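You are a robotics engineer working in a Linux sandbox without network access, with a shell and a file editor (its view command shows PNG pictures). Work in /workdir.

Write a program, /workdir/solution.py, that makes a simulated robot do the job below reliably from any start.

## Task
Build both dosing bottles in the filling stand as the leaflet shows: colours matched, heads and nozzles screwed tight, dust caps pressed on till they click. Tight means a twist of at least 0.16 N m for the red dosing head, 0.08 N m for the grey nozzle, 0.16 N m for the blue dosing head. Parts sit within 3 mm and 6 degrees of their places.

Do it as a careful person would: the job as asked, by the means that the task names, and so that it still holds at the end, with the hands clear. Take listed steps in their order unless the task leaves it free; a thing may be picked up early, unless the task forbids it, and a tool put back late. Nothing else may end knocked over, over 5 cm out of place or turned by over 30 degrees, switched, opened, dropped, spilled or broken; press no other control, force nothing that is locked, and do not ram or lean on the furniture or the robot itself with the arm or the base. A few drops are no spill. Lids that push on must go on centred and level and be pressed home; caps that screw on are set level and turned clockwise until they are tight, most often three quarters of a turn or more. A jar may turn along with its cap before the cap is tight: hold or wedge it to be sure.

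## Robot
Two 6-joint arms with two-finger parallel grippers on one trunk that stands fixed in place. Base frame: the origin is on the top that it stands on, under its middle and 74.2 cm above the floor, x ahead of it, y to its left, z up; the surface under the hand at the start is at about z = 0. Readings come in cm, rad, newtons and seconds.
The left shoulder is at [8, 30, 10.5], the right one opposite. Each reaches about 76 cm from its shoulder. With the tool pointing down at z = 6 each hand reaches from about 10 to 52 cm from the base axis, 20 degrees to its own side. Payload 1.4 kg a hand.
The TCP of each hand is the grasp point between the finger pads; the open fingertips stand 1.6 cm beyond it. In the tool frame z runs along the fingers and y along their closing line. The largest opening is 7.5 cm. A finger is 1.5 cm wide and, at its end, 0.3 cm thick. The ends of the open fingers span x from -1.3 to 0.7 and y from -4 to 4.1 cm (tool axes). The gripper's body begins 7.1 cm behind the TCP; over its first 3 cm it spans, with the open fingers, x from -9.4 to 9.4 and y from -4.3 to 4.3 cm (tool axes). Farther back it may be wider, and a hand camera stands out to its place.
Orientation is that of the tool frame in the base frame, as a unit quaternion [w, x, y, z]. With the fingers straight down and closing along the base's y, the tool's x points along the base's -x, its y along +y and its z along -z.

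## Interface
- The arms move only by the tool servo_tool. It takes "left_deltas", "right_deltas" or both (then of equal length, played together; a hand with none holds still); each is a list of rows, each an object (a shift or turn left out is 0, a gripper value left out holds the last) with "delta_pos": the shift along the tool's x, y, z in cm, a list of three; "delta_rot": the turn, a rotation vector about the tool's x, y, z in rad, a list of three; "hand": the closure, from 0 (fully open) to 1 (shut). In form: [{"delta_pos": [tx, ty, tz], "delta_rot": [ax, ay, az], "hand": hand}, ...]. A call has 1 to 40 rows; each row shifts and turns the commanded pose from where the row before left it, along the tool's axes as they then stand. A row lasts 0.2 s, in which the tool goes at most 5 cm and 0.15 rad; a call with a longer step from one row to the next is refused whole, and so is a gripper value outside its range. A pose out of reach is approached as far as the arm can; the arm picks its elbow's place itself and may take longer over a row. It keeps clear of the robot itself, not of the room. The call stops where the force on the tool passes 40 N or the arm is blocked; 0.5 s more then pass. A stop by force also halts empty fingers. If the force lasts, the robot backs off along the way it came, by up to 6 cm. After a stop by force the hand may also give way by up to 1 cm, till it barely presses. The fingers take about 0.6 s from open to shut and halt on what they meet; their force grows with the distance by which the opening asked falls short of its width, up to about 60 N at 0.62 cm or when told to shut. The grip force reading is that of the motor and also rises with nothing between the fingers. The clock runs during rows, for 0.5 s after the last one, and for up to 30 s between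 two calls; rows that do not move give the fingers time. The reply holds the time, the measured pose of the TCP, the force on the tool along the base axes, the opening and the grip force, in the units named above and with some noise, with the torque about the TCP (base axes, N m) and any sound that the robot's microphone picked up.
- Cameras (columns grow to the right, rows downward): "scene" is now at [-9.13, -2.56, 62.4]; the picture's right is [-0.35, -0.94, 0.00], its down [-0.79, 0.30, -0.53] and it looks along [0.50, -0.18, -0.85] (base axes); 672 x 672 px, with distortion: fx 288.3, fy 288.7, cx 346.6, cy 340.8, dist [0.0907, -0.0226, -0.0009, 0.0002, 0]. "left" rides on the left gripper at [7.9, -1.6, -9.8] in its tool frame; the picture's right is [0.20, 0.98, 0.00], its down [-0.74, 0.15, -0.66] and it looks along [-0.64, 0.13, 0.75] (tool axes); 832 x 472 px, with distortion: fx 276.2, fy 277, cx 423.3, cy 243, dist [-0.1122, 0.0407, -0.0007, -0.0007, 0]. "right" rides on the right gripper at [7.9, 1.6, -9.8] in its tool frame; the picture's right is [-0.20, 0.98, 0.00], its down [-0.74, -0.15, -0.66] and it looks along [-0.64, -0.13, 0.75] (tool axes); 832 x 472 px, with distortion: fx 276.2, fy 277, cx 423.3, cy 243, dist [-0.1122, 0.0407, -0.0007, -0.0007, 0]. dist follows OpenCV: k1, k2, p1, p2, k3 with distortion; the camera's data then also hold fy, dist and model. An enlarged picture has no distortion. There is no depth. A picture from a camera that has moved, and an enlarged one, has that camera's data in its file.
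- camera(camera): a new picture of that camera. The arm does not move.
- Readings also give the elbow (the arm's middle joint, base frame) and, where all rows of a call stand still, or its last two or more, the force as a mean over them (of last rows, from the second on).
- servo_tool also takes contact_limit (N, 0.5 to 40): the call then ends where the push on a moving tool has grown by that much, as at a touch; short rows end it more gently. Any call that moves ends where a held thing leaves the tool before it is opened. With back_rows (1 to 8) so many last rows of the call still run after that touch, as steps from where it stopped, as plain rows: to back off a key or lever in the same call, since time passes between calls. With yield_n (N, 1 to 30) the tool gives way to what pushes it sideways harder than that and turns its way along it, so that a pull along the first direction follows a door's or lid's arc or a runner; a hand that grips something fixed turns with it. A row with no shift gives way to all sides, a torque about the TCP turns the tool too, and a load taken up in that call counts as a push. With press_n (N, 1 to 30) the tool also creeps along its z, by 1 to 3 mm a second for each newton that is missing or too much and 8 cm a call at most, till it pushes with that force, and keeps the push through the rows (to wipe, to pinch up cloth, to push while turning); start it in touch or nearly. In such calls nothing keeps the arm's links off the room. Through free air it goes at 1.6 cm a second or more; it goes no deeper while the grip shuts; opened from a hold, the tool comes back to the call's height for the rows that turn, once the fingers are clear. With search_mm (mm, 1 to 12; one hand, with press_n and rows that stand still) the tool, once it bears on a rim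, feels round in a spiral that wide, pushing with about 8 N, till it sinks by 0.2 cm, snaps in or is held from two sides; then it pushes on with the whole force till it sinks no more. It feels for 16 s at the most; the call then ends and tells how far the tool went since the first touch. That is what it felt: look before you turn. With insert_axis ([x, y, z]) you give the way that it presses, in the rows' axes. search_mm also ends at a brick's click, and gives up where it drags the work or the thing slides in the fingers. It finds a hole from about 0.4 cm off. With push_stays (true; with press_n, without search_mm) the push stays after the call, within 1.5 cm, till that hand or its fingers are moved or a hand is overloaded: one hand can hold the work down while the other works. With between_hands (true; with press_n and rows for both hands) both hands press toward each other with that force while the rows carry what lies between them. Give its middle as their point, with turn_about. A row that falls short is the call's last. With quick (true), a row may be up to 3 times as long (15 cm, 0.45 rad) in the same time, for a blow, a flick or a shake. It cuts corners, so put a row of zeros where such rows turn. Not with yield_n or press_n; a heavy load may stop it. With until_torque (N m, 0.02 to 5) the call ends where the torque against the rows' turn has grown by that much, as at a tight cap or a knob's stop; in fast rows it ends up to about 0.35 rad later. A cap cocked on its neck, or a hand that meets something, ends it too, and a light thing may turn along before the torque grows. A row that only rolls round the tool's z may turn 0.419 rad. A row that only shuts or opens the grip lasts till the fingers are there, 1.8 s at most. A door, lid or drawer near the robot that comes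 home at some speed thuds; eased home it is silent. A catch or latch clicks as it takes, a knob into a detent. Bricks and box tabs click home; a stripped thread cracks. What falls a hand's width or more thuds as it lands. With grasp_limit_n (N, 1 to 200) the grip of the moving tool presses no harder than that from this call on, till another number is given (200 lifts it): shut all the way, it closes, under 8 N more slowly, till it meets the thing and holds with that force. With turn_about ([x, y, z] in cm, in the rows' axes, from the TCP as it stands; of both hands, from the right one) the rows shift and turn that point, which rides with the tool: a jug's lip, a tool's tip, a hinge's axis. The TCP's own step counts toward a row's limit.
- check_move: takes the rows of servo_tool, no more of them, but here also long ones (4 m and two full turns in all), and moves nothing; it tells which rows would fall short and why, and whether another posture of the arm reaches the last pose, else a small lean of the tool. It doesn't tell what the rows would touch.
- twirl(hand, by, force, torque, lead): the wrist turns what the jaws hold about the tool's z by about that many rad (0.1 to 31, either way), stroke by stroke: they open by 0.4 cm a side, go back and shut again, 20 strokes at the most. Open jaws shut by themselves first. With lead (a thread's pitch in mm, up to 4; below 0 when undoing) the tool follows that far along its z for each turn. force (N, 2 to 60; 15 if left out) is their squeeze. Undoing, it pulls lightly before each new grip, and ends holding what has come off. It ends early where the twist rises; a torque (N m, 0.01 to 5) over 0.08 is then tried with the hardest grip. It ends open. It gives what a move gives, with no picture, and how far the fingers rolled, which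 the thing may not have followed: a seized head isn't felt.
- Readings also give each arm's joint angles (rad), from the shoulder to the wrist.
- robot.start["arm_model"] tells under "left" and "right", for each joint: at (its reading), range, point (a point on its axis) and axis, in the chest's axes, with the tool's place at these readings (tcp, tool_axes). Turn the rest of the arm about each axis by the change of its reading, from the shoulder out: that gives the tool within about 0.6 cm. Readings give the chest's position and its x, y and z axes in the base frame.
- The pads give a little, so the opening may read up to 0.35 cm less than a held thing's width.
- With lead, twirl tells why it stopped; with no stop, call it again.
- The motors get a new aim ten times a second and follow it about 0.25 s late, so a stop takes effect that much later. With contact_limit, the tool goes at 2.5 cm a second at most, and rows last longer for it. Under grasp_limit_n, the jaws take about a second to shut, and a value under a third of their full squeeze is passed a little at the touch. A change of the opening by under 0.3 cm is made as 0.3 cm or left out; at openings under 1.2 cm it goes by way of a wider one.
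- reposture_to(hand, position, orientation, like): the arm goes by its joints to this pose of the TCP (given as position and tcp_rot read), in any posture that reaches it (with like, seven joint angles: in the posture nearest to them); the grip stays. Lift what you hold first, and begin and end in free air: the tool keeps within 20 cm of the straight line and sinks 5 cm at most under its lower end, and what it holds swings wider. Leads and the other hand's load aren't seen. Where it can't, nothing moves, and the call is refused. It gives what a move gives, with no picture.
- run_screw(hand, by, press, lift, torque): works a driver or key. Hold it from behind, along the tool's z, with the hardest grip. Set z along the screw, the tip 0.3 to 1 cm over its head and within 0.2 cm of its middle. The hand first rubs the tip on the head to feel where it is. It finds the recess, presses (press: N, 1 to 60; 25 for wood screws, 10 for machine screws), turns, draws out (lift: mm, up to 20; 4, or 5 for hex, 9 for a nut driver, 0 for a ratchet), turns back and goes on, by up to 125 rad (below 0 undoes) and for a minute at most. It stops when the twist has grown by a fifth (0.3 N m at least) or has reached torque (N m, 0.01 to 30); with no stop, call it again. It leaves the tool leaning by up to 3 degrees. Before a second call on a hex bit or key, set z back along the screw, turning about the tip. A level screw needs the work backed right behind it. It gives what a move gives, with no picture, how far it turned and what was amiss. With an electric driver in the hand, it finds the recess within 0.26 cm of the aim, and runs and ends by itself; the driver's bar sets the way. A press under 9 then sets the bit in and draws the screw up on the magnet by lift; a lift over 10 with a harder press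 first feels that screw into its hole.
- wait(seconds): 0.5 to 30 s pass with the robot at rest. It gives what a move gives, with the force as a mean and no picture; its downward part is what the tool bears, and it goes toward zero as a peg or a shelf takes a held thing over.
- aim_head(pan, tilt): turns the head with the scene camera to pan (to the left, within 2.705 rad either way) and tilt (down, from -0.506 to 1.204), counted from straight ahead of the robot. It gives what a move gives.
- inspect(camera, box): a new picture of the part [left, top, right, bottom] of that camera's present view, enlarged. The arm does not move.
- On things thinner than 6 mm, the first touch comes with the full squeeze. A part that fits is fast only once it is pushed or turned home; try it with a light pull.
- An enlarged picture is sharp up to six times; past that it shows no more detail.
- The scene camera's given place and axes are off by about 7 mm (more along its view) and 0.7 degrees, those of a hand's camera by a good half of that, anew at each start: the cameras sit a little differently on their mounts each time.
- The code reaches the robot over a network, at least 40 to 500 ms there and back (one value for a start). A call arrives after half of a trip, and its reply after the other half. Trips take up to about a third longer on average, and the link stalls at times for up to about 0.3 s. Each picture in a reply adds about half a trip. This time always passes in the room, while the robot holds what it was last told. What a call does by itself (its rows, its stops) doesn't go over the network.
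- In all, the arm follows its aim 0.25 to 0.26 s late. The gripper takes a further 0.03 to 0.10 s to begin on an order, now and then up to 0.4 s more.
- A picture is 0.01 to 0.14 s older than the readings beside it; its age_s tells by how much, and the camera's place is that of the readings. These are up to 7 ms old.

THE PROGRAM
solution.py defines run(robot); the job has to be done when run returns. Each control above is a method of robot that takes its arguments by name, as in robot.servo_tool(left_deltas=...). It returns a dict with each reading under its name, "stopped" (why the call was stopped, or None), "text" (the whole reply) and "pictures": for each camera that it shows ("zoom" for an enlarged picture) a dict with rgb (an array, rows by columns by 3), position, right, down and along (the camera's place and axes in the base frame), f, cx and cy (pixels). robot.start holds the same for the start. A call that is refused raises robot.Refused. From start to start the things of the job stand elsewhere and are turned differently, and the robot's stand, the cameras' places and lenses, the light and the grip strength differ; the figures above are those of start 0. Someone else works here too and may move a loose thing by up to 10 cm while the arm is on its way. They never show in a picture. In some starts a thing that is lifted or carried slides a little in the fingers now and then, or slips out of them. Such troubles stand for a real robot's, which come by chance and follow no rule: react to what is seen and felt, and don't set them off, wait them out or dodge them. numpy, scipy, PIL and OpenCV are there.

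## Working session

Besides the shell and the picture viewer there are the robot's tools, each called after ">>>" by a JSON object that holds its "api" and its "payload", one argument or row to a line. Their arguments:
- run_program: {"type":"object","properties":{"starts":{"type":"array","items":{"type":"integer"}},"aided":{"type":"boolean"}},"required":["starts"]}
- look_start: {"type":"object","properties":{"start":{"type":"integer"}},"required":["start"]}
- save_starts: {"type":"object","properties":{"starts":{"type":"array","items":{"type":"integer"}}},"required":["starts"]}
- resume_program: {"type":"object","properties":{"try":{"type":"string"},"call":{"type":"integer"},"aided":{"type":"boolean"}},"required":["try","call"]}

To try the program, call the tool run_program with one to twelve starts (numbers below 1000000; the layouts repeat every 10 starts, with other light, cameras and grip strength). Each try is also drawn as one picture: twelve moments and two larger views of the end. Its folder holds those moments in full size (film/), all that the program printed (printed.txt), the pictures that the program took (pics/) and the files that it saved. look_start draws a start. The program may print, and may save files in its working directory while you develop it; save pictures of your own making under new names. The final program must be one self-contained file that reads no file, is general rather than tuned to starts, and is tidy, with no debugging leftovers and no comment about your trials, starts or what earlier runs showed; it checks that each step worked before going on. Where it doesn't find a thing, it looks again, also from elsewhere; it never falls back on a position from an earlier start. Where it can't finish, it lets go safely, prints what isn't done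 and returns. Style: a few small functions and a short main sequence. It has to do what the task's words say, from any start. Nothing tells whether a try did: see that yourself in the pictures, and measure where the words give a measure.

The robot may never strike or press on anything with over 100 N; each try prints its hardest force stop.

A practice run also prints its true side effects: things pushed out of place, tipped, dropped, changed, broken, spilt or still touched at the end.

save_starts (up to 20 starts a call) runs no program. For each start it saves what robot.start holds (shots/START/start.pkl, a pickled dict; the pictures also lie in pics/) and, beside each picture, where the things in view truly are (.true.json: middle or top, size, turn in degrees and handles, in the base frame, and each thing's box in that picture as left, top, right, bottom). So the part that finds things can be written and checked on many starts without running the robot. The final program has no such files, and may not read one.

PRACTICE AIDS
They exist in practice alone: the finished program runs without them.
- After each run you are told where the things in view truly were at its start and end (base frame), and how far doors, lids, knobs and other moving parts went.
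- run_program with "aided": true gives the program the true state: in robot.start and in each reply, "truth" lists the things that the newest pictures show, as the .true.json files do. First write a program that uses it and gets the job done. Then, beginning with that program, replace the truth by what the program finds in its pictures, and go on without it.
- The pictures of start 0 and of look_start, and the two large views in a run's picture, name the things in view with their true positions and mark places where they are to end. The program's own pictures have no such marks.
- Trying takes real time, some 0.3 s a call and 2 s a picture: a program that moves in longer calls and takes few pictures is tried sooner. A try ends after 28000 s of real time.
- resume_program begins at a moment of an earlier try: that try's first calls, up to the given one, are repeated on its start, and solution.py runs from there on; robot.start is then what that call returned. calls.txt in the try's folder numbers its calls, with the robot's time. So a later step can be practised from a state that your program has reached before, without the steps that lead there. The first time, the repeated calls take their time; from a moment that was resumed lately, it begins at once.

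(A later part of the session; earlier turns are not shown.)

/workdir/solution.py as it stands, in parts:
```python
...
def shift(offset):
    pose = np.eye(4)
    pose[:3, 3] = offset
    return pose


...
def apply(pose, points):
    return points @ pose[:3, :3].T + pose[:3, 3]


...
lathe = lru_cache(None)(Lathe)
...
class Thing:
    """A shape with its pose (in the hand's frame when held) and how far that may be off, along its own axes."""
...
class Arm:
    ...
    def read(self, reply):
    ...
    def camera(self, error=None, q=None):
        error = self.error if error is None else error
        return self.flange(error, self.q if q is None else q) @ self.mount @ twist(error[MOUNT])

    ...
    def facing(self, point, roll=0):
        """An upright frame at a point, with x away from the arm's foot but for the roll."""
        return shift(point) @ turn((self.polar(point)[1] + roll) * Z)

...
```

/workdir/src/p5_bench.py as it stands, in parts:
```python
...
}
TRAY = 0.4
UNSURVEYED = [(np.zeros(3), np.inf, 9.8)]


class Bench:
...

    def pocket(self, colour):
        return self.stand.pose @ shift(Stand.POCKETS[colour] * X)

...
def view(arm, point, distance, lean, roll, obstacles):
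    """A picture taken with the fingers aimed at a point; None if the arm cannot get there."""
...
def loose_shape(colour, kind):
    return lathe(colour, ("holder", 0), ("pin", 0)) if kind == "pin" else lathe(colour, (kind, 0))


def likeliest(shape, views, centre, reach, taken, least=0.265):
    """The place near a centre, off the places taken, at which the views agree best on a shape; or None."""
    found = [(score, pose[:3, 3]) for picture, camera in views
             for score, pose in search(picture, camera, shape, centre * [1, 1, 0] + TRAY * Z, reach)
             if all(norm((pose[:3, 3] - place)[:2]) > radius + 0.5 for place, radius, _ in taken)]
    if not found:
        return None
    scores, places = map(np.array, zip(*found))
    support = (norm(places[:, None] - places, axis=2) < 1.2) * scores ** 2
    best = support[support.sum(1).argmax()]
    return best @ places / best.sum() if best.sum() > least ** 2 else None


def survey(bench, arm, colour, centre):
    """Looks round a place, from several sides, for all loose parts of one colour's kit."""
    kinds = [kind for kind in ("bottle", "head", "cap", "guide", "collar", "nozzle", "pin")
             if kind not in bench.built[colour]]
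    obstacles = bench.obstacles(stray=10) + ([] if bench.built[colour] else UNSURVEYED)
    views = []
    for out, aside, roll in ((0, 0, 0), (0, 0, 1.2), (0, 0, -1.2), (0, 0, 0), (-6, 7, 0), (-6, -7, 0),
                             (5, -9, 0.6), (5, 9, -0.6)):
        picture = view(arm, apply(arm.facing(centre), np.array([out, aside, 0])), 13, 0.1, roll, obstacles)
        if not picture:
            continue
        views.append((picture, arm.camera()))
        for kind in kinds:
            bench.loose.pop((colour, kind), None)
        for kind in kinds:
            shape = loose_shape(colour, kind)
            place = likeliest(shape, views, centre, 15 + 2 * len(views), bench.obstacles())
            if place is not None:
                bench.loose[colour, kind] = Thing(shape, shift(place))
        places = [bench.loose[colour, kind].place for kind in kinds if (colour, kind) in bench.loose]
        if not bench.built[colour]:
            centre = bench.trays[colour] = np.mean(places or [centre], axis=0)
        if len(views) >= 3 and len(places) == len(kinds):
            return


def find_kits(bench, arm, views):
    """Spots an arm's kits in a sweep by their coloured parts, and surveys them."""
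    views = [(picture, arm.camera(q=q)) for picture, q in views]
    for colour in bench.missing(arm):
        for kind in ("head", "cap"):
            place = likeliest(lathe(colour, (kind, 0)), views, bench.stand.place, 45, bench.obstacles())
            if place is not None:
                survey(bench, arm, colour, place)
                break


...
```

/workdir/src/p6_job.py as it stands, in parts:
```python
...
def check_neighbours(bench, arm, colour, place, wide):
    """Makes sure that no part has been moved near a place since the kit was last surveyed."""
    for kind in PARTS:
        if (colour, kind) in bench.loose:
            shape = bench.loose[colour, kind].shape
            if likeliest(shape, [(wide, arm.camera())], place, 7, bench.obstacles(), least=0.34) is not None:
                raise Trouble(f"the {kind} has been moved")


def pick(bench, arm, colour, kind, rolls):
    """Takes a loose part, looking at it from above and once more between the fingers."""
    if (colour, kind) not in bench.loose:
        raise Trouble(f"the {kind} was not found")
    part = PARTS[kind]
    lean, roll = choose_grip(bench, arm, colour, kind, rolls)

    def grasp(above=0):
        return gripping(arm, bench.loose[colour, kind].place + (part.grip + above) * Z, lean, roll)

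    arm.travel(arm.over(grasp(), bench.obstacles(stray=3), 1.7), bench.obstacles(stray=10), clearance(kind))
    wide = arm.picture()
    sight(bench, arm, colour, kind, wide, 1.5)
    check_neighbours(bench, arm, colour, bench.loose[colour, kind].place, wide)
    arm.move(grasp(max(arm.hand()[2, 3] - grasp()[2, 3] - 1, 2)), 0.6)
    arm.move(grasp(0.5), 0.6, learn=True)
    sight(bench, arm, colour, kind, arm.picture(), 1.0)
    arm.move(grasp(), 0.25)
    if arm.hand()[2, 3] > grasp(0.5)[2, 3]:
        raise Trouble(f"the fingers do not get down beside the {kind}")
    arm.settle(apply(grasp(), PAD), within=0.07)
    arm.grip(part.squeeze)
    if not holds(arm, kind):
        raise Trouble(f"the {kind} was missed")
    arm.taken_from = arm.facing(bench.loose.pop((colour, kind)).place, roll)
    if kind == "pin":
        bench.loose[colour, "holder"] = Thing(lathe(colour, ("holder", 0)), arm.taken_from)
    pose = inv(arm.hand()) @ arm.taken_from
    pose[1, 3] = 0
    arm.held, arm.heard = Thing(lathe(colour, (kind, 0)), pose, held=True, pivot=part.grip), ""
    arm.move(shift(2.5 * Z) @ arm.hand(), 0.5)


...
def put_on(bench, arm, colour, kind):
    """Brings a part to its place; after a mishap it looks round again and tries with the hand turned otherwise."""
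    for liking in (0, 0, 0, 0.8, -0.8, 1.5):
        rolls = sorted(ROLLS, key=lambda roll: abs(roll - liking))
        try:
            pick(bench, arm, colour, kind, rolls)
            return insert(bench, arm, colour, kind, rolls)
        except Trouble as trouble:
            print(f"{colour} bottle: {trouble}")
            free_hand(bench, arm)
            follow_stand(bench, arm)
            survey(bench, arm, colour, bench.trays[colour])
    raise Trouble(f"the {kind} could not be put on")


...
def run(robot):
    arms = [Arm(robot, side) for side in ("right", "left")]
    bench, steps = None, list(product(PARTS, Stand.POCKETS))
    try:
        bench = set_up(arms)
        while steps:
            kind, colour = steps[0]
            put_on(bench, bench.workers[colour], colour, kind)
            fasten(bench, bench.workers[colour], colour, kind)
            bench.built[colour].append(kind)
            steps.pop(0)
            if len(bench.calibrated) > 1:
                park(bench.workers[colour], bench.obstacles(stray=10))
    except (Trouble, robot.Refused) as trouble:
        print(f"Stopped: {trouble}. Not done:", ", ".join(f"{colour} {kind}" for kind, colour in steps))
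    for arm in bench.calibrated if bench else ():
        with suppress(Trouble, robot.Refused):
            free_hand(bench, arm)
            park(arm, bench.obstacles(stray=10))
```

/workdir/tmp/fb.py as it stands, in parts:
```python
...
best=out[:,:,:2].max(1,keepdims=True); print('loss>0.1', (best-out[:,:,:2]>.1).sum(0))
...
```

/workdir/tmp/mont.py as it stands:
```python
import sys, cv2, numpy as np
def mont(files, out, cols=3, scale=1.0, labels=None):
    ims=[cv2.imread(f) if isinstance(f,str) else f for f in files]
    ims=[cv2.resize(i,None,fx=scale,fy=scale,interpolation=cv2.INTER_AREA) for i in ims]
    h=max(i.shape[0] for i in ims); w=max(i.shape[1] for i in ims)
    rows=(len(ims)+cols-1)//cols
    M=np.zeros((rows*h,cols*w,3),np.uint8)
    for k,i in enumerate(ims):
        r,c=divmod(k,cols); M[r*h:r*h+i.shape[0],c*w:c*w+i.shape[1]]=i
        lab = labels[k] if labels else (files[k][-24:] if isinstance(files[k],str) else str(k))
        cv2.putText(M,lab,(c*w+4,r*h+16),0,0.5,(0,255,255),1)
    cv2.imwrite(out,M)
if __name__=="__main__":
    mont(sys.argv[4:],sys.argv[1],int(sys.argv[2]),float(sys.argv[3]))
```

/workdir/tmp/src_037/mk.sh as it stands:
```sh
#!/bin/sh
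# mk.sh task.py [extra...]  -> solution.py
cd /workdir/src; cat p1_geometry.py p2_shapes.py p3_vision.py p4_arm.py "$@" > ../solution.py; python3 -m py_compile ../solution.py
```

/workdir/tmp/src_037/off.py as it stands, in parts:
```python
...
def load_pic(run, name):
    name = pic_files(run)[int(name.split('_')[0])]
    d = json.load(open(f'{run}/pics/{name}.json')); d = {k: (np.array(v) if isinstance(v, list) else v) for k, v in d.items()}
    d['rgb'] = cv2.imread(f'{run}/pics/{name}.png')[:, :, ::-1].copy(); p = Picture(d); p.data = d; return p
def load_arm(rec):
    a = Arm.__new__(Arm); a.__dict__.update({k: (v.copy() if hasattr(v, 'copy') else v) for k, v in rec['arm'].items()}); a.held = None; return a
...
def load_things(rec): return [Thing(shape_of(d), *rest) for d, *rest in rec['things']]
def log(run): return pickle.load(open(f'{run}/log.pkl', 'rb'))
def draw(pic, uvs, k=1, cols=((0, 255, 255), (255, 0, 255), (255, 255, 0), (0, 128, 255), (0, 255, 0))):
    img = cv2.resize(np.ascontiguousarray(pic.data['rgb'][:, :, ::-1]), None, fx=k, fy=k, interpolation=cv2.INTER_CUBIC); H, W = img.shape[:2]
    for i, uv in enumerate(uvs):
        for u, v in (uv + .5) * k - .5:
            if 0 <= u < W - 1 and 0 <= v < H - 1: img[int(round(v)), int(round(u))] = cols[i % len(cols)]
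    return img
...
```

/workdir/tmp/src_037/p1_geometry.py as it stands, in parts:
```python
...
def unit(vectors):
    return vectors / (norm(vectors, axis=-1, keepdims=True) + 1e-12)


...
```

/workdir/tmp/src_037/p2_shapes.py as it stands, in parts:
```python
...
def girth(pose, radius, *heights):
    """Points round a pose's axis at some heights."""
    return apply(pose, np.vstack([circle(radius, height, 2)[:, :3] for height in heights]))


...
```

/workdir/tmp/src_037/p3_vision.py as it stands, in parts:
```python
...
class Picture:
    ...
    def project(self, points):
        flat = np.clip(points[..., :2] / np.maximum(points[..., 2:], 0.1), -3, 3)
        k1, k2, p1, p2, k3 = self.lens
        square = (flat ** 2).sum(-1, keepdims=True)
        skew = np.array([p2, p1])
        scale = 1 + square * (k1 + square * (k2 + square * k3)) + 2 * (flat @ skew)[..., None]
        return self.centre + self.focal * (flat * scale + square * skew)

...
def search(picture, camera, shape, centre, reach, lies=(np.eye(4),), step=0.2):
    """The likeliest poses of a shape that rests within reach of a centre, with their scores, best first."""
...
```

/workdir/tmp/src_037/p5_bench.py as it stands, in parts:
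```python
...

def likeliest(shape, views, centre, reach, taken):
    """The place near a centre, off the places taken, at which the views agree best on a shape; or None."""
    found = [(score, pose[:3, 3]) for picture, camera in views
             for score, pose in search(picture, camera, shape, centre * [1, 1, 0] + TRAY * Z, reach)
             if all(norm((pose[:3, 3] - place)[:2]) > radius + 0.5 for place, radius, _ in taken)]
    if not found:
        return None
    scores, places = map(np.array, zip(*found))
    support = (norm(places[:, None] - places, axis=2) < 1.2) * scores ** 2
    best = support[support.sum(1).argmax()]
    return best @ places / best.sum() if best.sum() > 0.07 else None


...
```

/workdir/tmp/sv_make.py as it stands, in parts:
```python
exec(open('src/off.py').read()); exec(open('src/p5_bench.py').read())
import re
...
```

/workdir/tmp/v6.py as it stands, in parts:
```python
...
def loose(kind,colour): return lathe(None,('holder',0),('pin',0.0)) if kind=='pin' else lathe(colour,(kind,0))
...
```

```bash
cd /workdir; python3 - <<'E'
import re
p='src/p5_bench.py'; s=open(p).read()
s=s.replace('''    def pocket(self, colour):
''','''    def note_built(self, colour, kind):
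        self.built[colour].append(kind)
        if kind == "pin":
            self.loose[colour, "holder"] = Thing(lathe(colour, ("holder", 0)), self.workers[colour].taken_from)

    def pocket(self, colour):
''')
s=s.replace('''def likeliest(shape, views, centre, reach, taken, least=0.265):
    """The place near a centre, off the places taken, at which the views agree best on a shape; or None."""''','''def likeliest(shape, views, centre, reach, taken):
    """The place near a centre, off the places taken, at which the views agree best on a shape, and its score."""''')
s=s.replace('''    if not found:
        return None
    scores, places''','''    if not found:
        return centre, 0
    scores, places''')
s=s.replace('''    return best @ places / best.sum() if best.sum() > least ** 2 else None
''','''    return best @ places / best.sum(), np.sqrt(best.sum())
''')
a=s.index('def survey('); b=s.index('def find_kits(')
s=s[:a]+'''def identify(bench, colour, views, centre):
    """Places a kit's loose parts anew, the most distinct ones first; gives the score of the least certain."""
    kinds = [kind for kind in ("bottle", "head", "cap", "guide", "collar", "pin", "nozzle")
             if kind not in bench.built[colour]]
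    for kind in kinds:
        bench.loose.pop((colour, kind), None)
    scores = []
    for kind in kinds:
        shape = loose_shape(colour, kind)
        place, score = likeliest(shape, views, centre, 15 + 2 * len(views), bench.obstacles())
        scores.append(score)
        if score > LIKELY:
            bench.loose[colour, kind] = Thing(shape, shift(place))
    return min(scores)


def survey(bench, arm, colour, centre):
    """Looks round a place from several sides, till all loose parts of one colour's kit are made out clearly."""
    obstacles = bench.obstacles(stray=10) + ([] if bench.built[colour] else UNSURVEYED)
    views = []
    for out, aside, roll in ((0, 0, 0), (0, 0, 1.2), (0, 0, -1.2), (0, 0, 0), (-6, 7, 0), (-6, -7, 0),
                             (5, -9, 0.6), (5, 9, -0.6)):
        picture = view(arm, apply(arm.facing(centre), np.array([out, aside, 0])), 13, 0.1, roll, obstacles)
        if not picture:
            continue
        views.append((picture, arm.camera()))
        score = identify(bench, colour, views, centre)
        if not bench.built[colour]:
            places = [thing.place for key, thing in bench.loose.items() if key[0] == colour]
            centre = bench.trays[colour] = np.mean(places or [centre], axis=0)
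        if len(views) >= 3 and score > 0.23 * np.sqrt(len(views)):
            return


'''+s[b:]
s=s.replace('''            place = likeliest(lathe(colour, (kind, 0)), views, bench.stand.place, 45, bench.obstacles())
            if place is not None:
''','''            place, score = likeliest(lathe(colour, (kind, 0)), views, bench.stand.place, 45, bench.obstacles())
            if score > LIKELY:
''')
s=s.replace('''TRAY = 0.4
''','''TRAY = 0.4
LIKELY = 0.265  # the least score with which a part counts as seen
''')
open(p,'w').write(s)
p='src/p6_job.py'; s=open(p).read()
s=s.replace('''            if likeliest(shape, [(wide, arm.camera())], place, 7, bench.obstacles(), least=0.34) is not None:
''','''            if likeliest(shape, [(wide, arm.camera())], place, 7, bench.obstacles())[1] > 0.34:
''')
s=s.replace('''def pick(bench, arm, colour, kind, rolls):''','''def pick(bench, arm, colour, kind, rolls, wary):''')
s=s.replace('''    check_neighbours(bench, arm, colour, bench.loose[colour, kind].place, wide)
''','''    if wary:
        check_neighbours(bench, arm, colour, bench.loose[colour, kind].place, wide)
''')
s=s.replace('''    if kind == "pin":
        bench.loose[colour, "holder"] = Thing(lathe(colour, ("holder", 0)), arm.taken_from)
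''','')
s=s.replace('''    for liking in (0, 0, 0, 0.8, -0.8, 1.5):
''','''    for attempt, liking in enumerate((0, 0, 0, 0.8, -0.8, 1.5)):
''')
s=s.replace('''            pick(bench, arm, colour, kind, rolls)
''','''            pick(bench, arm, colour, kind, rolls, wary=attempt < 2)
''')
s=s.replace('''            bench.built[colour].append(kind)
''','''            bench.note_built(colour, kind)
''')
open(p,'w').write(s)
E
sh src/mk.sh p5_bench.py p6_job.py debug.py fault.py; wc -l solution.py
```

```text
1377 solution.py
```

>>> {"api": "run_program", "payload": {
  "starts": [160,161,153,155],
  "aided": true
}}

```text
start 160: the program ran to its end; ended at 1874 s after 1461 calls; force stops 0; side effects: none; picture: runs/042_start160/film.png
truly, at the start (base frame, cm): filling stand middle [23.2, -17.7, 1.4], turned -76.0 degrees; iron oxide bottle middle [17.3, 16.9, 5.0], turned -91.0 degrees; pin guide middle [10.5, 4.9, 1.5], turned -91.0 degrees; dosing pin middle [17.4, 10.9, 3.0], turned -91.0 degrees; hanger collar middle [10.7, 16.9, 0.8], turned -91.0 degrees; cobalt oxide bottle middle [23.9, -55.3, 5.0], turned -88.0 degrees; pin guide middle [16.9, -43.6, 1.5], turned -88.0 degrees; dosing pin middle [23.9, -49.4, 3.0], turned -88.0 degrees; hanger collar middle [17.3, -55.6, 0.8], turned -88.0 degrees; red dosing head middle [17.1, -1.1, 3.1], turned 89.0 degrees; grey nozzle middle [10.5, -1.1, 1.7], turned 89.0 degrees; red dust cap middle [10.6, 10.9, 2.5], turned 89.0 degrees; blue dosing head middle [23.3, -37.4, 3.1], turned 92.0 degrees; grey nozzle middle [16.7, -37.6, 1.7], turned 92.0 degrees; blue dust cap middle [17.1, -49.6, 2.5], turned 92.0 degrees; towel middle [32.5, 38.2, 1.7], its own corners [[28.6, 30.9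, 0.1], [24.9, 40.5, 0.1], [29.6, 52.8, 0.1], [45.9, 35.1, 0.1]], 34% lying open
truly, at the end (base frame, cm): filling stand middle [23.2, -17.7, 1.4], turned -76.0 degrees; iron oxide bottle middle [21.9, -12.3, 5.4], turned -149.0 degrees; pin guide middle [21.9, -12.3, 10.1], turned -157.0 degrees; dosing pin middle [21.9, -12.3, 11.2], turned -151.0 degrees; hanger collar middle [10.6, 17.0, 0.8], turned -91.0 degrees; cobalt oxide bottle middle [24.6, -23.1, 5.4], turned -107.0 degrees; pin guide middle [24.6, -23.1, 10.1], turned -94.0 degrees; hanger collar middle [17.3, -55.5, 0.8], turned -88.0 degrees; red dosing head middle [21.9, -12.3, 11.5], turned 36.0 degrees; grey nozzle middle [10.4, -1.0, 1.7], turned 89.0 degrees; red dust cap middle [10.5, 11.0, 2.5], turned 89.0 degrees; blue dosing head middle [24.6, -23.1, 11.5], turned 63.0 degrees; grey nozzle middle [16.7, -37.5, 1.7], turned 92.0 degrees; blue dust cap middle [17.1, -49.5, 2.5], turned 92.0 degrees; beige head tray middle [20.4, -46.4, 1.0], turned -88.0 degrees; towel middle [32.5, 38.2, 1.7], its own corners [[28.6, 30.9, 0.1], [24.9, 40.5, 0.1], [29.6, 52.8, 0.1], [45.9, 35.1, 0.1]], 34% lying open
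blue bottle: injected
red bottle: the guide or its place cannot be made out
red bottle: injected
blue bottle: injected
blue bottle: injected
blue bottle: the head is not where it was
red bottle: the collar is not where it was
red bottle: the collar is not where it was
red bottle: the collar is not where it was
red bottle: the collar is not where it was
red bottle: the collar is not where it was
red bottle: the collar is not where it was
Stopped: the collar could not be put on. Not done: red collar, blue collar, red nozzle, blue nozzle, red cap, blue cap

start 161: the program ran to its end; ended at 2835 s after 2054 calls; force stops 0; side effects: none; picture: runs/042_start161/film.png
truly, at the start (base frame, cm): filling stand middle [17.4, 1.5, 1.4], turned -111.0 degrees; iron oxide bottle middle [23.7, 38.0, 5.0], turned -87.0 degrees; pin guide middle [17.8, 25.6, 1.5], turned -87.0 degrees; dosing pin middle [24.3, 32.0, 3.0], turned -87.0 degrees; hanger collar middle [17.1, 37.6, 0.8], turned -87.0 degrees; cobalt oxide bottle middle [22.3, -34.3, 5.0], turned -90.0 degrees; pin guide middle [15.7, -22.2, 1.5], turned -90.0 degrees; dosing pin middle [22.5, -28.3, 3.0], turned -90.0 degrees; red dosing head middle [24.7, 20.0, 3.1], turned 93.0 degrees; grey nozzle middle [18.2, 19.7, 1.7], turned 93.0 degrees; red dust cap middle [17.5, 31.6, 2.5], turned 93.0 degrees; blue dosing head middle [22.4, -16.3, 3.1], turned 90.0 degrees; grey nozzle middle [15.8, -16.2, 1.7], turned 90.0 degrees; blue dust cap middle [15.7, -28.2, 2.5], turned 90.0 degrees; grey head tray middle [21.0, 28.8, 1.0], turned -87.0 degrees; beige head tray middle [19.1, -25.2, 1.0], turned -90.0 degrees
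truly, at the end (base frame, cm): filling stand middle [17.4, 1.5, 1.4], turned -111.0 degrees; iron oxide bottle middle [19.4, 6.6, 5.4], turned -25.0 degrees; hanger collar middle [19.4, 6.6, 11.2], turned -160.0 degrees; cobalt oxide bottle middle [15.4, -3.7, 5.4], turned -54.0 degrees; hanger collar middle [15.4, -3.7, 11.2], turned 159.0 degrees; red dosing head middle [19.4, 6.6, 11.5], turned -153.0 degrees; red dust cap middle [19.4, 6.6, 13.8], turned -13.0 degrees; blue dosing head middle [15.4, -3.7, 11.5], turned 61.0 degrees; grey nozzle middle [15.4, -3.7, 14.3], turned -123.0 degrees; blue dust cap middle [15.4, -3.7, 13.8], turned -179.0 degrees; towel middle [32.5, 58.2, 1.7], its own corners [[28.6, 50.9, 0.1], [24.9, 60.5, 0.1], [29.6, 72.8, 0.1], [45.9, 55.1, 0.1]], 34% lying open; blue lab t-shirt middle [23.5, -77.1, 3.9], its own corners (two of the hem, then the upper outer ends) [[37.1, -81.5, 0.0], [23.5, -78.9, -0.1], [32.1, -69.4, 0.1], [30.5, -85.0, -0.1]], the middle of its top edge [9.5, -76.2, 0.7], 13% lying open; grey head tray middle [20.9, 28.8, 1.0], turned -86.0 degrees; beige head tray middle [19.1, -25.2, 1.0], turned -90.0 degrees
blue bottle: injected
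red bottle: the guide or its place cannot be made out
red bottle: injected
red bottle: the pin is not where it was
blue bottle: injected
blue bottle: injected
red bottle: injected
red bottle: the left arm stopped short (stopped in row 33 (left hand): the held thing left the tool; the commanded pose is now the measured one)
blue bottle: the cap has been moved
blue bottle: the collar is not where it was
red bottle: the nozzle or its place cannot be made out
red bottle: injected

start 153: the program ran to its end; ended at 2409 s after 1518 calls; force stops 0; side effects: none; picture: runs/042_start153/film.png
truly, at the start (base frame, cm): filling stand middle [21.6, -38.4, 1.4], turned -122.0 degrees; iron oxide bottle middle [21.0, -2.6, 5.0], turned -84.0 degrees; pin guide middle [15.6, -15.2, 1.5], turned -84.0 degrees; dosing pin middle [21.8, -8.6, 3.0], turned -84.0 degrees; hanger collar middle [14.5, -3.3, 0.8], turned -84.0 degrees; cobalt oxide bottle middle [19.0, -75.0, 5.0], turned -103.0 degrees; pin guide middle [15.2, -61.8, 1.5], turned -103.0 degrees; dosing pin middle [20.5, -69.2, 3.0], turned -103.0 degrees; hanger collar middle [12.6, -73.5, 0.8], turned -103.0 degrees; red dosing head middle [22.8, -20.6, 3.1], turned 96.0 degrees; grey nozzle middle [16.2, -21.2, 1.7], turned 96.0 degrees; red dust cap middle [15.0, -9.3, 2.5], turned 96.0 degrees; blue dosing head middle [23.0, -57.4, 3.1], turned 77.0 degrees; grey nozzle middle [16.5, -55.9, 1.7], turned 77.0 degrees; blue dust cap middle [13.9, -67.7, 2.5], turned 77.0 degrees; dosing bottle leaflet middle [44.6, -28.7, 13.3], turned -90.0 degrees
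truly, at the end (base frame, cm): filling stand middle [21.6, -38.4, 1.4], turned -122.0 degrees; iron oxide bottle middle [24.6, -33.7, 5.4], turned 82.0 degrees; pin guide middle [24.6, -33.7, 10.1], turned 101.0 degrees; dosing pin middle [24.6, -33.7, 11.2], turned 89.0 degrees; hanger collar middle [24.7, -33.7, 11.2], turned 21.0 degrees; cobalt oxide bottle middle [18.7, -43.2, 5.4], turned 136.0 degrees; hanger collar middle [18.7, -43.2, 11.2], turned -32.0 degrees; red dosing head middle [24.6, -33.7, 11.5], turned -66.0 degrees; grey nozzle middle [24.6, -33.7, 14.3], turned -102.0 degrees; red dust cap middle [24.6, -33.7, 13.8], turned 21.0 degrees; blue dosing head middle [18.7, -43.2, 11.5], turned -46.0 degrees; grey nozzle middle [18.7, -43.2, 14.3], turned 127.0 degrees; blue dust cap middle [18.7, -43.2, 13.8], turned 110.0 degrees; beige head tray middle [17.8, -65.5, 1.0], turned -103.0 degrees; dosing bottle leaflet middle [44.6, -28.7, 13.3], turned -90.0 degrees
blue bottle: injected
red bottle: the guide or its place cannot be made out
red bottle: injected
blue bottle: injected
blue bottle: injected
red bottle: injected
blue bottle: the cap has been moved
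red bottle: the nozzle or its place cannot be made out
red bottle: injected

start 155: the program ran to its end; ended at 3179 s after 1622 calls; force stops 0; side effects: none; picture: runs/042_start155/film.png
truly, at the start (base frame, cm): filling stand middle [23.9, -30.3, 1.4], turned -94.0 degrees; iron oxide bottle middle [17.3, 8.0, 5.0], turned -87.0 degrees; pin guide middle [11.3, -4.3, 1.5], turned -87.0 degrees; dosing pin middle [17.8, 2.0, 3.0], turned -87.0 degrees; hanger collar middle [10.7, 7.7, 0.8], turned -87.0 degrees; cobalt oxide bottle middle [21.8, -65.8, 5.0], turned -97.0 degrees; pin guide middle [16.6, -53.2, 1.5], turned -97.0 degrees; dosing pin middle [22.7, -59.9, 3.0], turned -97.0 degrees; hanger collar middle [15.3, -65.1, 0.8], turned -97.0 degrees; red dosing head middle [18.2, -10.0, 3.1], turned 93.0 degrees; grey nozzle middle [11.6, -10.3, 1.7], turned 93.0 degrees; red dust cap middle [11.0, 1.7, 2.5], turned 93.0 degrees; blue dosing head middle [23.9, -48.0, 3.1], turned 83.0 degrees; blue dust cap middle [16.0, -59.1, 2.5], turned 83.0 degrees; towel middle [32.5, 28.2, 1.7], its own corners [[28.6, 20.9, 0.1], [24.9, 30.5, 0.1], [29.6, 42.8, 0.1], [45.9, 25.1, 0.1]], 34% lying open; beige head tray middle [19.7, -56.5, 1.0], turned -97.0 degrees
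truly, at the end (base frame, cm): filling stand middle [23.9, -30.3, 1.4], turned -94.0 degrees; iron oxide bottle middle [24.3, -24.7, 5.4], turned 70.0 degrees; pin guide middle [24.3, -24.8, 10.1], turned 67.0 degrees; dosing pin middle [24.3, -24.8, 11.2], turned 73.0 degrees; hanger collar middle [24.3, -24.7, 11.2], turned 125.0 degrees; cobalt oxide bottle middle [23.5, -35.9, 5.4], turned -162.0 degrees; pin guide middle [23.4, -35.9, 10.1], turned -163.0 degrees; hanger collar middle [23.4, -35.8, 11.2], turned 109.0 degrees; red dosing head middle [24.3, -24.7, 11.5], turned -96.0 degrees; grey nozzle middle [24.3, -24.7, 14.3], turned -39.0 degrees; red dust cap middle [24.3, -24.7, 13.8], turned 48.0 degrees; blue dosing head middle [23.5, -35.9, 11.5], turned -3.0 degrees; grey nozzle middle [23.5, -35.9, 14.3], turned -87.0 degrees; blue dust cap middle [23.5, -35.9, 13.8], turned 136.0 degrees; beige head tray middle [19.6, -56.5, 1.0], turned -97.0 degrees; towel middle [32.5, 28.2, 1.7], its own corners [[28.6, 20.9, 0.1], [24.9, 30.5, 0.1], [29.6, 42.8, 0.1], [45.9, 25.1, 0.1]], 34% lying open
blue bottle: injected
red bottle: the guide or its place cannot be made out
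red bottle: injected
red bottle: the pin is not where it was
red bottle: the pin is not where it was
blue bottle: injected
blue bottle: injected
red bottle: injected
blue bottle: the cap has been moved
red bottle: the nozzle or its place cannot be made out
red bottle: injected
```

```bash
cd /workdir; for r in runs/042_start160 runs/042_start161 runs/042_start155; do echo "=== $r"; grep -E -B4 "TROUBLE in sight" $r/log.txt | cut -c1-250 | grep -v glide| head -40; done
```

```text
=== runs/042_start160
 801 1289.1    survey holder [ 24.  -47.8] head [ 23.7 -35.7] cap [ 17.3 -47.8] collar [ 17.5 -53.6] nozzle [ 17.3 -35.8]
 801 1289.1 >> pick blue head
 805 1289.1    choose_grip [ 0.18 -0.25]
 808 1297.3 !! TROUBLE in sight the head is not where it was
--
1043 1528.1 fit collar 0.70 [-0.01 -0.02  0.01] [ 0.1 -0. ] | fingers 0.97 cam [-0.003 -0.013  0.004  0.    -0.     0.   ]
1043 1528.1    sight None [12.41 18.69  0.41] tcp [12.66 18.15  8.06] F [0.5 0.3 1.3] Mz -0.02 open 6.20 | collar d[0.18 0.11] z0.4 t0 y-91.0
1046 1532.7 !! TROUBLE in sight the collar is not where it was
--
1124 1585.9 fit collar 0.66 [-0.08  0.1  -0.01] [-0.1 -0.1] | fingers 0.97 cam [ 0.     0.034 -0.019 -0.001  0.     0.   ]
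1124 1585.9    sight None [12.44 18.67  0.39] tcp [12.85 17.87  7.86] F [-0.5 -0.4  0.4] Mz 0.00 open 6.20 | collar d[0.16 0.13] z0.4 t0 y-91.0
1127 1590.6 !! TROUBLE in sight the collar is not where it was
--
1204 1643.6 fit collar 0.69 [-0.07  0.03 -0.01] [-0. -0.] | fingers 0.97 cam [-0.001  0.018 -0.009 -0.     0.     0.   ]
1204 1643.6    sight None [12.45 18.64  0.39] tcp [12.88 18.03  7.91] F [0.7 0.6 0.2] Mz -0.02 open 6.20 | collar d[0.15 0.16] z0.4 t0 y-91.0
1207 1648.2 !! TROUBLE in sight the collar is not where it was
--
1277 1700.6 fit collar 0.84 [-0.09 -0.01  0.01] [0.1 0. ] | fingers 0.94 cam [-0.007 -0.027  0.009  0.    -0.     0.   ]
1277 1700.6    sight None [12.47 18.76  0.41] tcp [12.9  18.08  8.07] F [0.5 1.3 0.8] Mz -0.05 open 6.20 | collar d[0.13 0.04] z0.4 t0 y-91.0
1280 1705.2 !! TROUBLE in sight the collar is not where it was
--
1357 1758.3 fit collar 0.72 [-0.04  0.01 -0.01] [0. 0.] | fingers 0.97 cam [ 0.     0.016 -0.006 -0.    -0.    -0.   ]
1357 1758.3    sight None [12.43 18.66  0.39] tcp [12.69 18.16  8.05] F [ 0.6 -0.4  0.6] Mz -0.03 open 6.20 | collar d[0.16 0.14] z0.4 t0 y-91.0
1360 1762.8 !! TROUBLE in sight the collar is not where it was
--
1429 1814.8 fit collar 0.89 [-0.1   0.04 -0.01] [-0.1  0. ] | fingers 0.92 cam [-0.002  0.022 -0.012 -0.    -0.    -0.   ]
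1429 1814.8    sight None [12.43 18.65  0.39] tcp [12.93 18.17  7.93] F [-1.4  0.8 -0.1] Mz -0.06 open 6.17 | collar d[0.17 0.15] z0.4 t0 y-91.0
1432 1819.4 !! TROUBLE in sight the collar is not where it was
=== runs/042_start161
 585  891.5    sight None [22.4 32.2  0.4] tcp [22.11 32.    8.97] F [0.6 0.1 0.9] Mz -0.01 open 3.48 | pin d[-0.04 -0.13] z0.4 t4 y-87.0
 589  895.5 fit pin* 0.35 [ 0.08 -0.03  0.  ] [0.1 0.2] | fingers 0.53 cam [ 0.005 -0.01  -0.    -0.    -0.    -0.   ]
 589  895.5 !! TROUBLE in sight the pin is not where it was
--
1463 1932.3 fit collar 0.96 [ 0.1  -0.02  0.  ] [-0.   0.1] | fingers 0.90 cam [-0.01  -0.006 -0.003  0.     0.     0.   ]
1463 1932.3    sight None [ 15.64 -34.34   0.4 ] tcp [ 15.68 -34.33   7.93] F [0.7 0.6 0.8] Mz -0.04 open 6.18 | collar d[0.12 0.09] z0.4 t0 y-90.0
1466 1936.5 !! TROUBLE in sight the collar is not where it was
=== runs/042_start155
 494  977.8    sight None [18.48  2.7   0.4 ] tcp [18.35  2.56  8.99] F [ 0.1 -0.1  0.5] Mz -0.04 open 3.46 | pin d[-0.31 -0.03] z0.3 t4 y-89.0
 498  983.5 fit pin* 0.32 [-0.04  0.14 -0.  ] [0.3 0.4] | fingers 0.99 cam [ 0.003  0.002 -0.005  0.    -0.001 -0.001]
 498  983.5 !! TROUBLE in sight the pin is not where it was
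--
 526 1042.8    sight None [18.5   2.76  0.4 ] tcp [18.35  2.32  8.86] F [-0.1  1.1  1. ] Mz -0.01 open 3.46 | pin d[-0.33 -0.09] z0.3 t4 y-89.0
 530 1048.3 fit pin* 0.33 [-0.06  0.09 -0.  ] [0.3 0.4] | fingers 0.99 cam [ 0.002  0.009 -0.008  0.    -0.001 -0.001]
 530 1048.3 !! TROUBLE in sight the pin is not where it was
```

```bash
cd /workdir; grep -n -B22 -A22 "held thing left" runs/042_start161/log.txt | cut -c1-260 | head -80
```

```text
735-1052 1678.2    follow_stand [16.439  1.48  -0.     0.     0.    -1.908]
736-1055 1685.0    glide  miss [-0.09  0.06 -0.05] tcp [17.45 29.46 14.78] F [0.5 0.9 0.8] Mz -0.01 open 7.50
737-1056 1686.4    glide  miss [ 0.05 -0.07  0.03] tcp [17.59 29.32 13.37] F [0.2 0.7 0.7] Mz 0.03 open 7.50
738-1060 1692.2    glide  miss [-0.26 -0.03  0.01] tcp [18.11 28.16 14.84] F [ 0.2 -0.4  0.5] Mz -0.02 open 7.50
739-1061 1693.6    glide  miss [-0.02 -0.05 -0.01] tcp [18.35 28.14 13.32] F [ 0.   0.4 -0.1] Mz -0.01 open 7.50
740-1065 1701.4    glide  miss [-0.33  0.16  0.09] tcp [18.03 30.76 14.92] F [0.5 0.9 0.6] Mz -0.03 open 7.50
741-1066 1702.8    glide  miss [-0.05  0.06 -0.11] tcp [18.31 30.67 13.23] F [ 0.6 -0.1  0.2] Mz 0.02 open 7.50
742-1067 1702.8    survey holder [22.4 32.2] cap [15.6 31.5] collar [14.9 37.4] nozzle [16.5 19.7]
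743-1067 1702.8 >> pick red collar
744-1069 1702.8    choose_grip [0.18  0.375]
745-1071 1713.2    glide  miss [0.03 0.03 0.03] tcp [14.81 37.16  7.99] F [ 1.  -0.6  0.7] Mz 0.04 open 6.20
746-1073 1713.2 fit collar 0.96 [ 0.04  0.12 -0.01] [-0.  -0.1] | fingers 0.99 cam [-0.002  0.015 -0.021 -0.     0.     0.   ]
747-1073 1713.2    sight None [14.96 37.57  0.39] tcp [14.81 37.16  8.01] F [ 1.  -0.6  0.7] Mz 0.04 open 6.20 | collar d[-0.06  0.08] z0.4 t0 y-87.0
748-1074 1715.0    glide  miss [0.1  0.06 0.03] tcp [14.91 37.41  7.04] F [ 0.6 -0.8  1.5] Mz 0.01 open 6.20
749-1075 1717.6    glide  miss [ 0.07 -0.01  0.05] tcp [14.89 37.34  2.77] F [0.  0.2 0.6] Mz 0.03 open 6.20
750-1077 1717.6 fit collar 0.85 [ 0.01  0.08 -0.01] [ 0.  -0.1] | fingers 0.27 cam [-0.     0.028 -0.026 -0.     0.     0.   ]
751-1077 1717.6    sight None [14.97 37.55  0.38] tcp [14.89 37.34  2.78] F [0.  0.2 0.6] Mz 0.03 open 6.20 | collar d[-0.08  0.1 ] z0.4 t0 y-87.0
752-1078 1719.6    glide  miss [ 0.03 -0.03  0.03] tcp [14.86 37.3   2.23] F [ 0.  -0.5  0.5] Mz 0.05 open 6.20
753-1079 1720.4    settle miss [ 0.03 -0.03  0.03]
754-1080 1722.4    grip tcp [14.86 37.29  2.23] F [-0.1  0.3  0.8] Mz -0.02 open 3.74
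755-1081 1724.6    glide  miss [-0.32 -0.21 -0.17] tcp [14.55 37.08  4.55] F [-0.2  0.1 -1. ] Mz 0.03 open 3.74 foot 2.70
756-1081 1724.6 >> insert red collar
757:   !! call 1084 stopped in row 33 (left hand) the held thing left the tool; the commanded pose is now the measured one
758:   !! call 1084 stopped stopped in row 33 (left hand): the held thing left the tool; the commanded pose is now the measured one
759:1084 1732.8 !! TROUBLE in glide the left arm stopped short (stopped in row 33 (left hand): the held thing left the tool; the commanded pose is now the measured one)
760:1084 1732.8 !! TROUBLE in insert the left arm stopped short (stopped in row 33 (left hand): the held thing left the tool; the commanded pose is now the measured one)
761-1084 1732.8 >> free_hand
762-1086 1741.8    glide  miss [-0.15 -0.01 -0.03] tcp [14.67 37.31  4.2 ] F [ 0.3 -1.3 -0.2] Mz 0.00 open 0.00 foot 2.35
763-1088 1743.6    settle miss [-0.03  0.03  0.01]
764-1089 1746.0    glide  miss [ 0.02 -0.03  0.08] tcp [14.84 37.29  2.31] F [-0.6  0.7  1.2] Mz 0.00 open 0.00 foot 0.46
765-1092 1751.0    glide  miss [-0.23 -0.2  -0.21] tcp [14.61 37.08  7.37] F [-0.9  0.3 -0.7] Mz -0.02 open 6.25
766-1095 1759.7    glide  miss [ 0.04  0.03 -0.23] tcp [13.66  7.77 20.06] F [ 0.3  1.3 -1.6] Mz 0.00 open 7.46
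767-1096 1761.1    glide  miss [ 0.07  0.01 -0.1 ] tcp [13.69  7.74 18.69] F [ 1.5 -0.4  2.3] Mz -0.01 open 7.46
768-1097 1761.1 fit stand 0.84 | head* 0.73 [ 0.06  0.01 -0.  ] [0.1 0. ] | head* 0.61 [ 0.06 -0.02 -0.  ] [ 0.1 -0.1] | fingers 0.98 cam [ 0.018  0.02   0.006 -0.     0.001  0.   ]
769-1097 1761.1    follow_stand [16.439  1.48  -0.     0.     0.    -1.908]
770-1100 1768.0    glide  miss [-0.14 -0.03 -0.06] tcp [17.4  29.36 14.78] F [ 1.1 -0.3  0.7] Mz -0.04 open 7.46
771-1101 1769.3    glide  miss [ 0.04 -0.01  0.03] tcp [17.58 29.38 13.36] F [0.9 0.5 1.7] Mz 0.00 open 7.46
772-1105 1775.0    glide  miss [-0.27 -0.17  0.07] tcp [18.11 28.02 14.91] F [ 0.2 -0.9  0.7] Mz -0.04 open 7.46
773-1106 1776.4    glide  miss [ 0.03  0.02 -0.01] tcp [18.41 28.21 13.32] F [0.1 1.5 0.3] Mz -0.01 open 7.46
774-1110 1784.2    glide  miss [-0.36  0.14  0.08] tcp [18.   30.74 14.92] F [0.6 1.1 0.4] Mz 0.00 open 7.46
775-1111 1785.7    glide  miss [-0.02  0.01  0.08] tcp [18.35 30.62 13.42] F [ 0.8 -0.5  0.2] Mz 0.02 open 7.46
776-1112 1785.7    survey holder [22.4 32.2] cap [15.5 31.5] collar [31.7 21.1] nozzle [16.6 19.7]
777-1112 1785.7 >> pick red collar
778-1113 1785.7    choose_grip [0.18 0.  ]
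779-1115 1793.0    glide  miss [-0.15 -0.08  0.02] tcp [31.32 21.09  4.6 ] F [0.  1.  0.8] Mz -0.02 open 6.25
780-1117 1793.0 fit collar 0.67 [ 0.23 -0.02 -0.04] [0.  0.2] | fingers 0.21 cam [-0.01   0.087 -0.084 -0.002 -0.    -0.   ]
781-1117 1793.0    sight None [31.96 20.97  0.36] tcp [31.33 21.08  4.75] F [0.  1.  0.8] Mz -0.02 open 6.25 | collar d[ 0.13 -0.03] z0.0 t180 y59.0
782-1118 1794.7    glide  miss [-0.11 -0.01  0.27] tcp [31.59 21.03  4.45] F [-2.3 -1.3  1.1] Mz 0.07 open 6.25
```

```bash
cd /workdir; cat > tmp/slide.py <<'E'
import sys,re,glob,numpy as np
tot=0
for run in sorted(glob.glob('runs/03[6-9]*')+glob.glob('runs/04*')):
    cur=None; out=[]
    try: txt=open(run+'/log.txt').read().splitlines()
    except: continue
    for l in txt:
        if '>> insert' in l: cur=l.split()[-2:]; first=True; tot+=1
        if 'left the tool' in l and 'call' in l and 'stopped stopped' in l: out.append('LEFT %s'%cur)
        m=re.search(r' fit (\w+) ([\d.]+) \[([^\]]+)\] \[([^\]]+)\]',l)
        if m and cur: last=getattr(sys,'last',[]); sys.last=(last+[(m.group(1),float(m.group(2)),np.array(m.group(3).split(),float),np.array(m.group(4).split(),float))])[-2:]
        if 'look_at_stack held' in l:
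            a,b=sys.last; c=b if b[1]>a[1]+.06 else a
            if abs(c[2]).max()>.22 or abs(c[3]).max()>3: out.append('%s %s d%s r%s (%.2f/%.2f)'%(cur[0],cur[1],c[2],c[3],a[1],b[1]))
    print(run,'; '.join(out))
print(tot)
E
python3 tmp/slide.py; cat tmp/sh.py
```

```text
runs/036_start100 
runs/036_start101 
runs/036_start102 
runs/036_start103 
runs/036_start104 
runs/036_start105 
runs/036_start106 
runs/036_start107 
runs/036_start108 
runs/036_start109 
runs/037_start110 red bottle d[ 0.01 -0.02  0.31] r[ 0.2 -0.7] (0.79/0.78)
runs/037_start111 
runs/037_start112 
runs/037_start113 
runs/037_start114 
runs/037_start115 
runs/037_start116 
runs/037_start117 
runs/037_start118 
runs/037_start119 
runs/037_start120 
runs/037_start122 
runs/038_start130 
runs/038_start131 
runs/038_start132 blue pin d[ 0.07 -0.01 -0.11] r[0.1 5.4] (0.68/0.86)
runs/038_start133 
runs/038_start134 blue bottle d[-0.01  0.01 -1.36] r[-0.4 -1.3] (0.36/0.77)
runs/038_start135 
runs/038_start136 blue cap d[-0.    0.01 -0.23] r[-0.2 -0.3] (0.96/0.96)
runs/038_start137 
runs/038_start138 red nozzle d[-0.04  0.01 -0.3 ] r[-0.2 -0.3] (0.79/0.79)
runs/038_start139 
runs/038_start140 
runs/038_start141 
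runs/041_start150 red bottle d[ 0.17 -0.04 -1.46] r[ 0.5 -0.1] (0.26/0.77)
runs/041_start151 
runs/041_start153 
runs/041_start155 
runs/041_start160 red bottle d[ 0.   -0.03  0.24] r[-0.  -0.7] (0.78/0.78)
runs/041_start161 
runs/042_start153 
runs/042_start155 red collar d[0.26 0.   0.03] r[-0.  0.] (0.77/0.77)
runs/042_start160 blue pin d[0.19 0.01 0.01] r[0.9 4.2] (0.77/0.90)
runs/042_start161 LEFT ['red', 'collar']
508
exec(open('src/off.py').read())
# usage: sh.py run n1 n2 ... : overlays of the last fit at those call numbers (zoom if any)
run=sys.argv[1]; L=[r for r in log(run) if 'things' in r]; ims=[]
for n in sys.argv[2:]:
    wide=n.endswith('w'); raw=n.endswith('r'); r=[r for r in L if r['n']==int(n.rstrip('wr'))][-1]
    f,p=refit(run,r); pic=p[0] if wide else p[-1]; print(n,f.matches,[f.change(k).round(2) for k in range(len(f.things)) if np.any(f.things[k].spread)])
    cv2.imwrite(f'tmp/o{len(ims)}.png',draw(pic,[]) if raw else overlay(f,pic)); ims.append(f'tmp/o{len(ims)}.png')
os.system('python3 tmp/mont.py tmp/m.png 2 1 '+' '.join(ims))
```

```bash
cd /workdir; python3 - <<'E'
exec(open('src/off.py').read())
ims=[]
for run,n in (('runs/042_start160',1046),('runs/042_start160',1280),('runs/042_start161',1466),('runs/042_start160',808)):
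    L=log(run); r=[x for x in L if x['n']==n and 'things' not in x][0]
    prev=[x for x in L if x['n']<n and 'things' in x][-1]
    a=load_arm(r); p=load_pic(run,r['pics'][0]); 
    kind='head' if n==808 else 'collar'
    th=load_things(prev)[0]; place=th.place if kind=='collar' else np.array([23.7,-35.7,.4])
    sh=lathe('blue',(kind,0))
    print(n,[(round(s,2),q[:3,3].round(2)) for s,q in search(p,a.camera(),sh,place,1.5,step=.1)], place, 'sight z',unit(a.camera()[:3,3]-place))
    uv=p.project(apply(inv(a.camera()),girth(shift(place),sh.radius,0,.8)))
    im=draw(p,[uv]); ims.append(im[100:472,200:660])
cv2.imwrite('tmp/m.png',np.vstack([np.hstack(ims[:2]),np.hstack(ims[2:])]))
E
grep -n "choose_grip" runs/042_start160/log.txt | tail -6
```

```text
1046 [] [12.421 18.708  0.4  ] sight z [ 0.234 -0.86   0.454]
1280 [] [12.56  18.765  0.4  ] sight z [ 0.338 -0.826  0.451]
1466 [] [ 15.54  -34.325   0.4  ] sight z [-0.183  0.425  0.887]
808 [] [ 23.7 -35.7   0.4] sight z [-0.33   0.394  0.858]
636:1038 1501.2    choose_grip [0.55 0.5 ]
658:1120 1571.2    choose_grip [0.55 0.5 ]
680:1200 1629.2    choose_grip [0.55 0.5 ]
702:1273 1686.7    choose_grip [0.55  0.625]
724:1353 1744.2    choose_grip [0.55 0.5 ]
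746:1425 1801.1    choose_grip [0.55  0.625]
```

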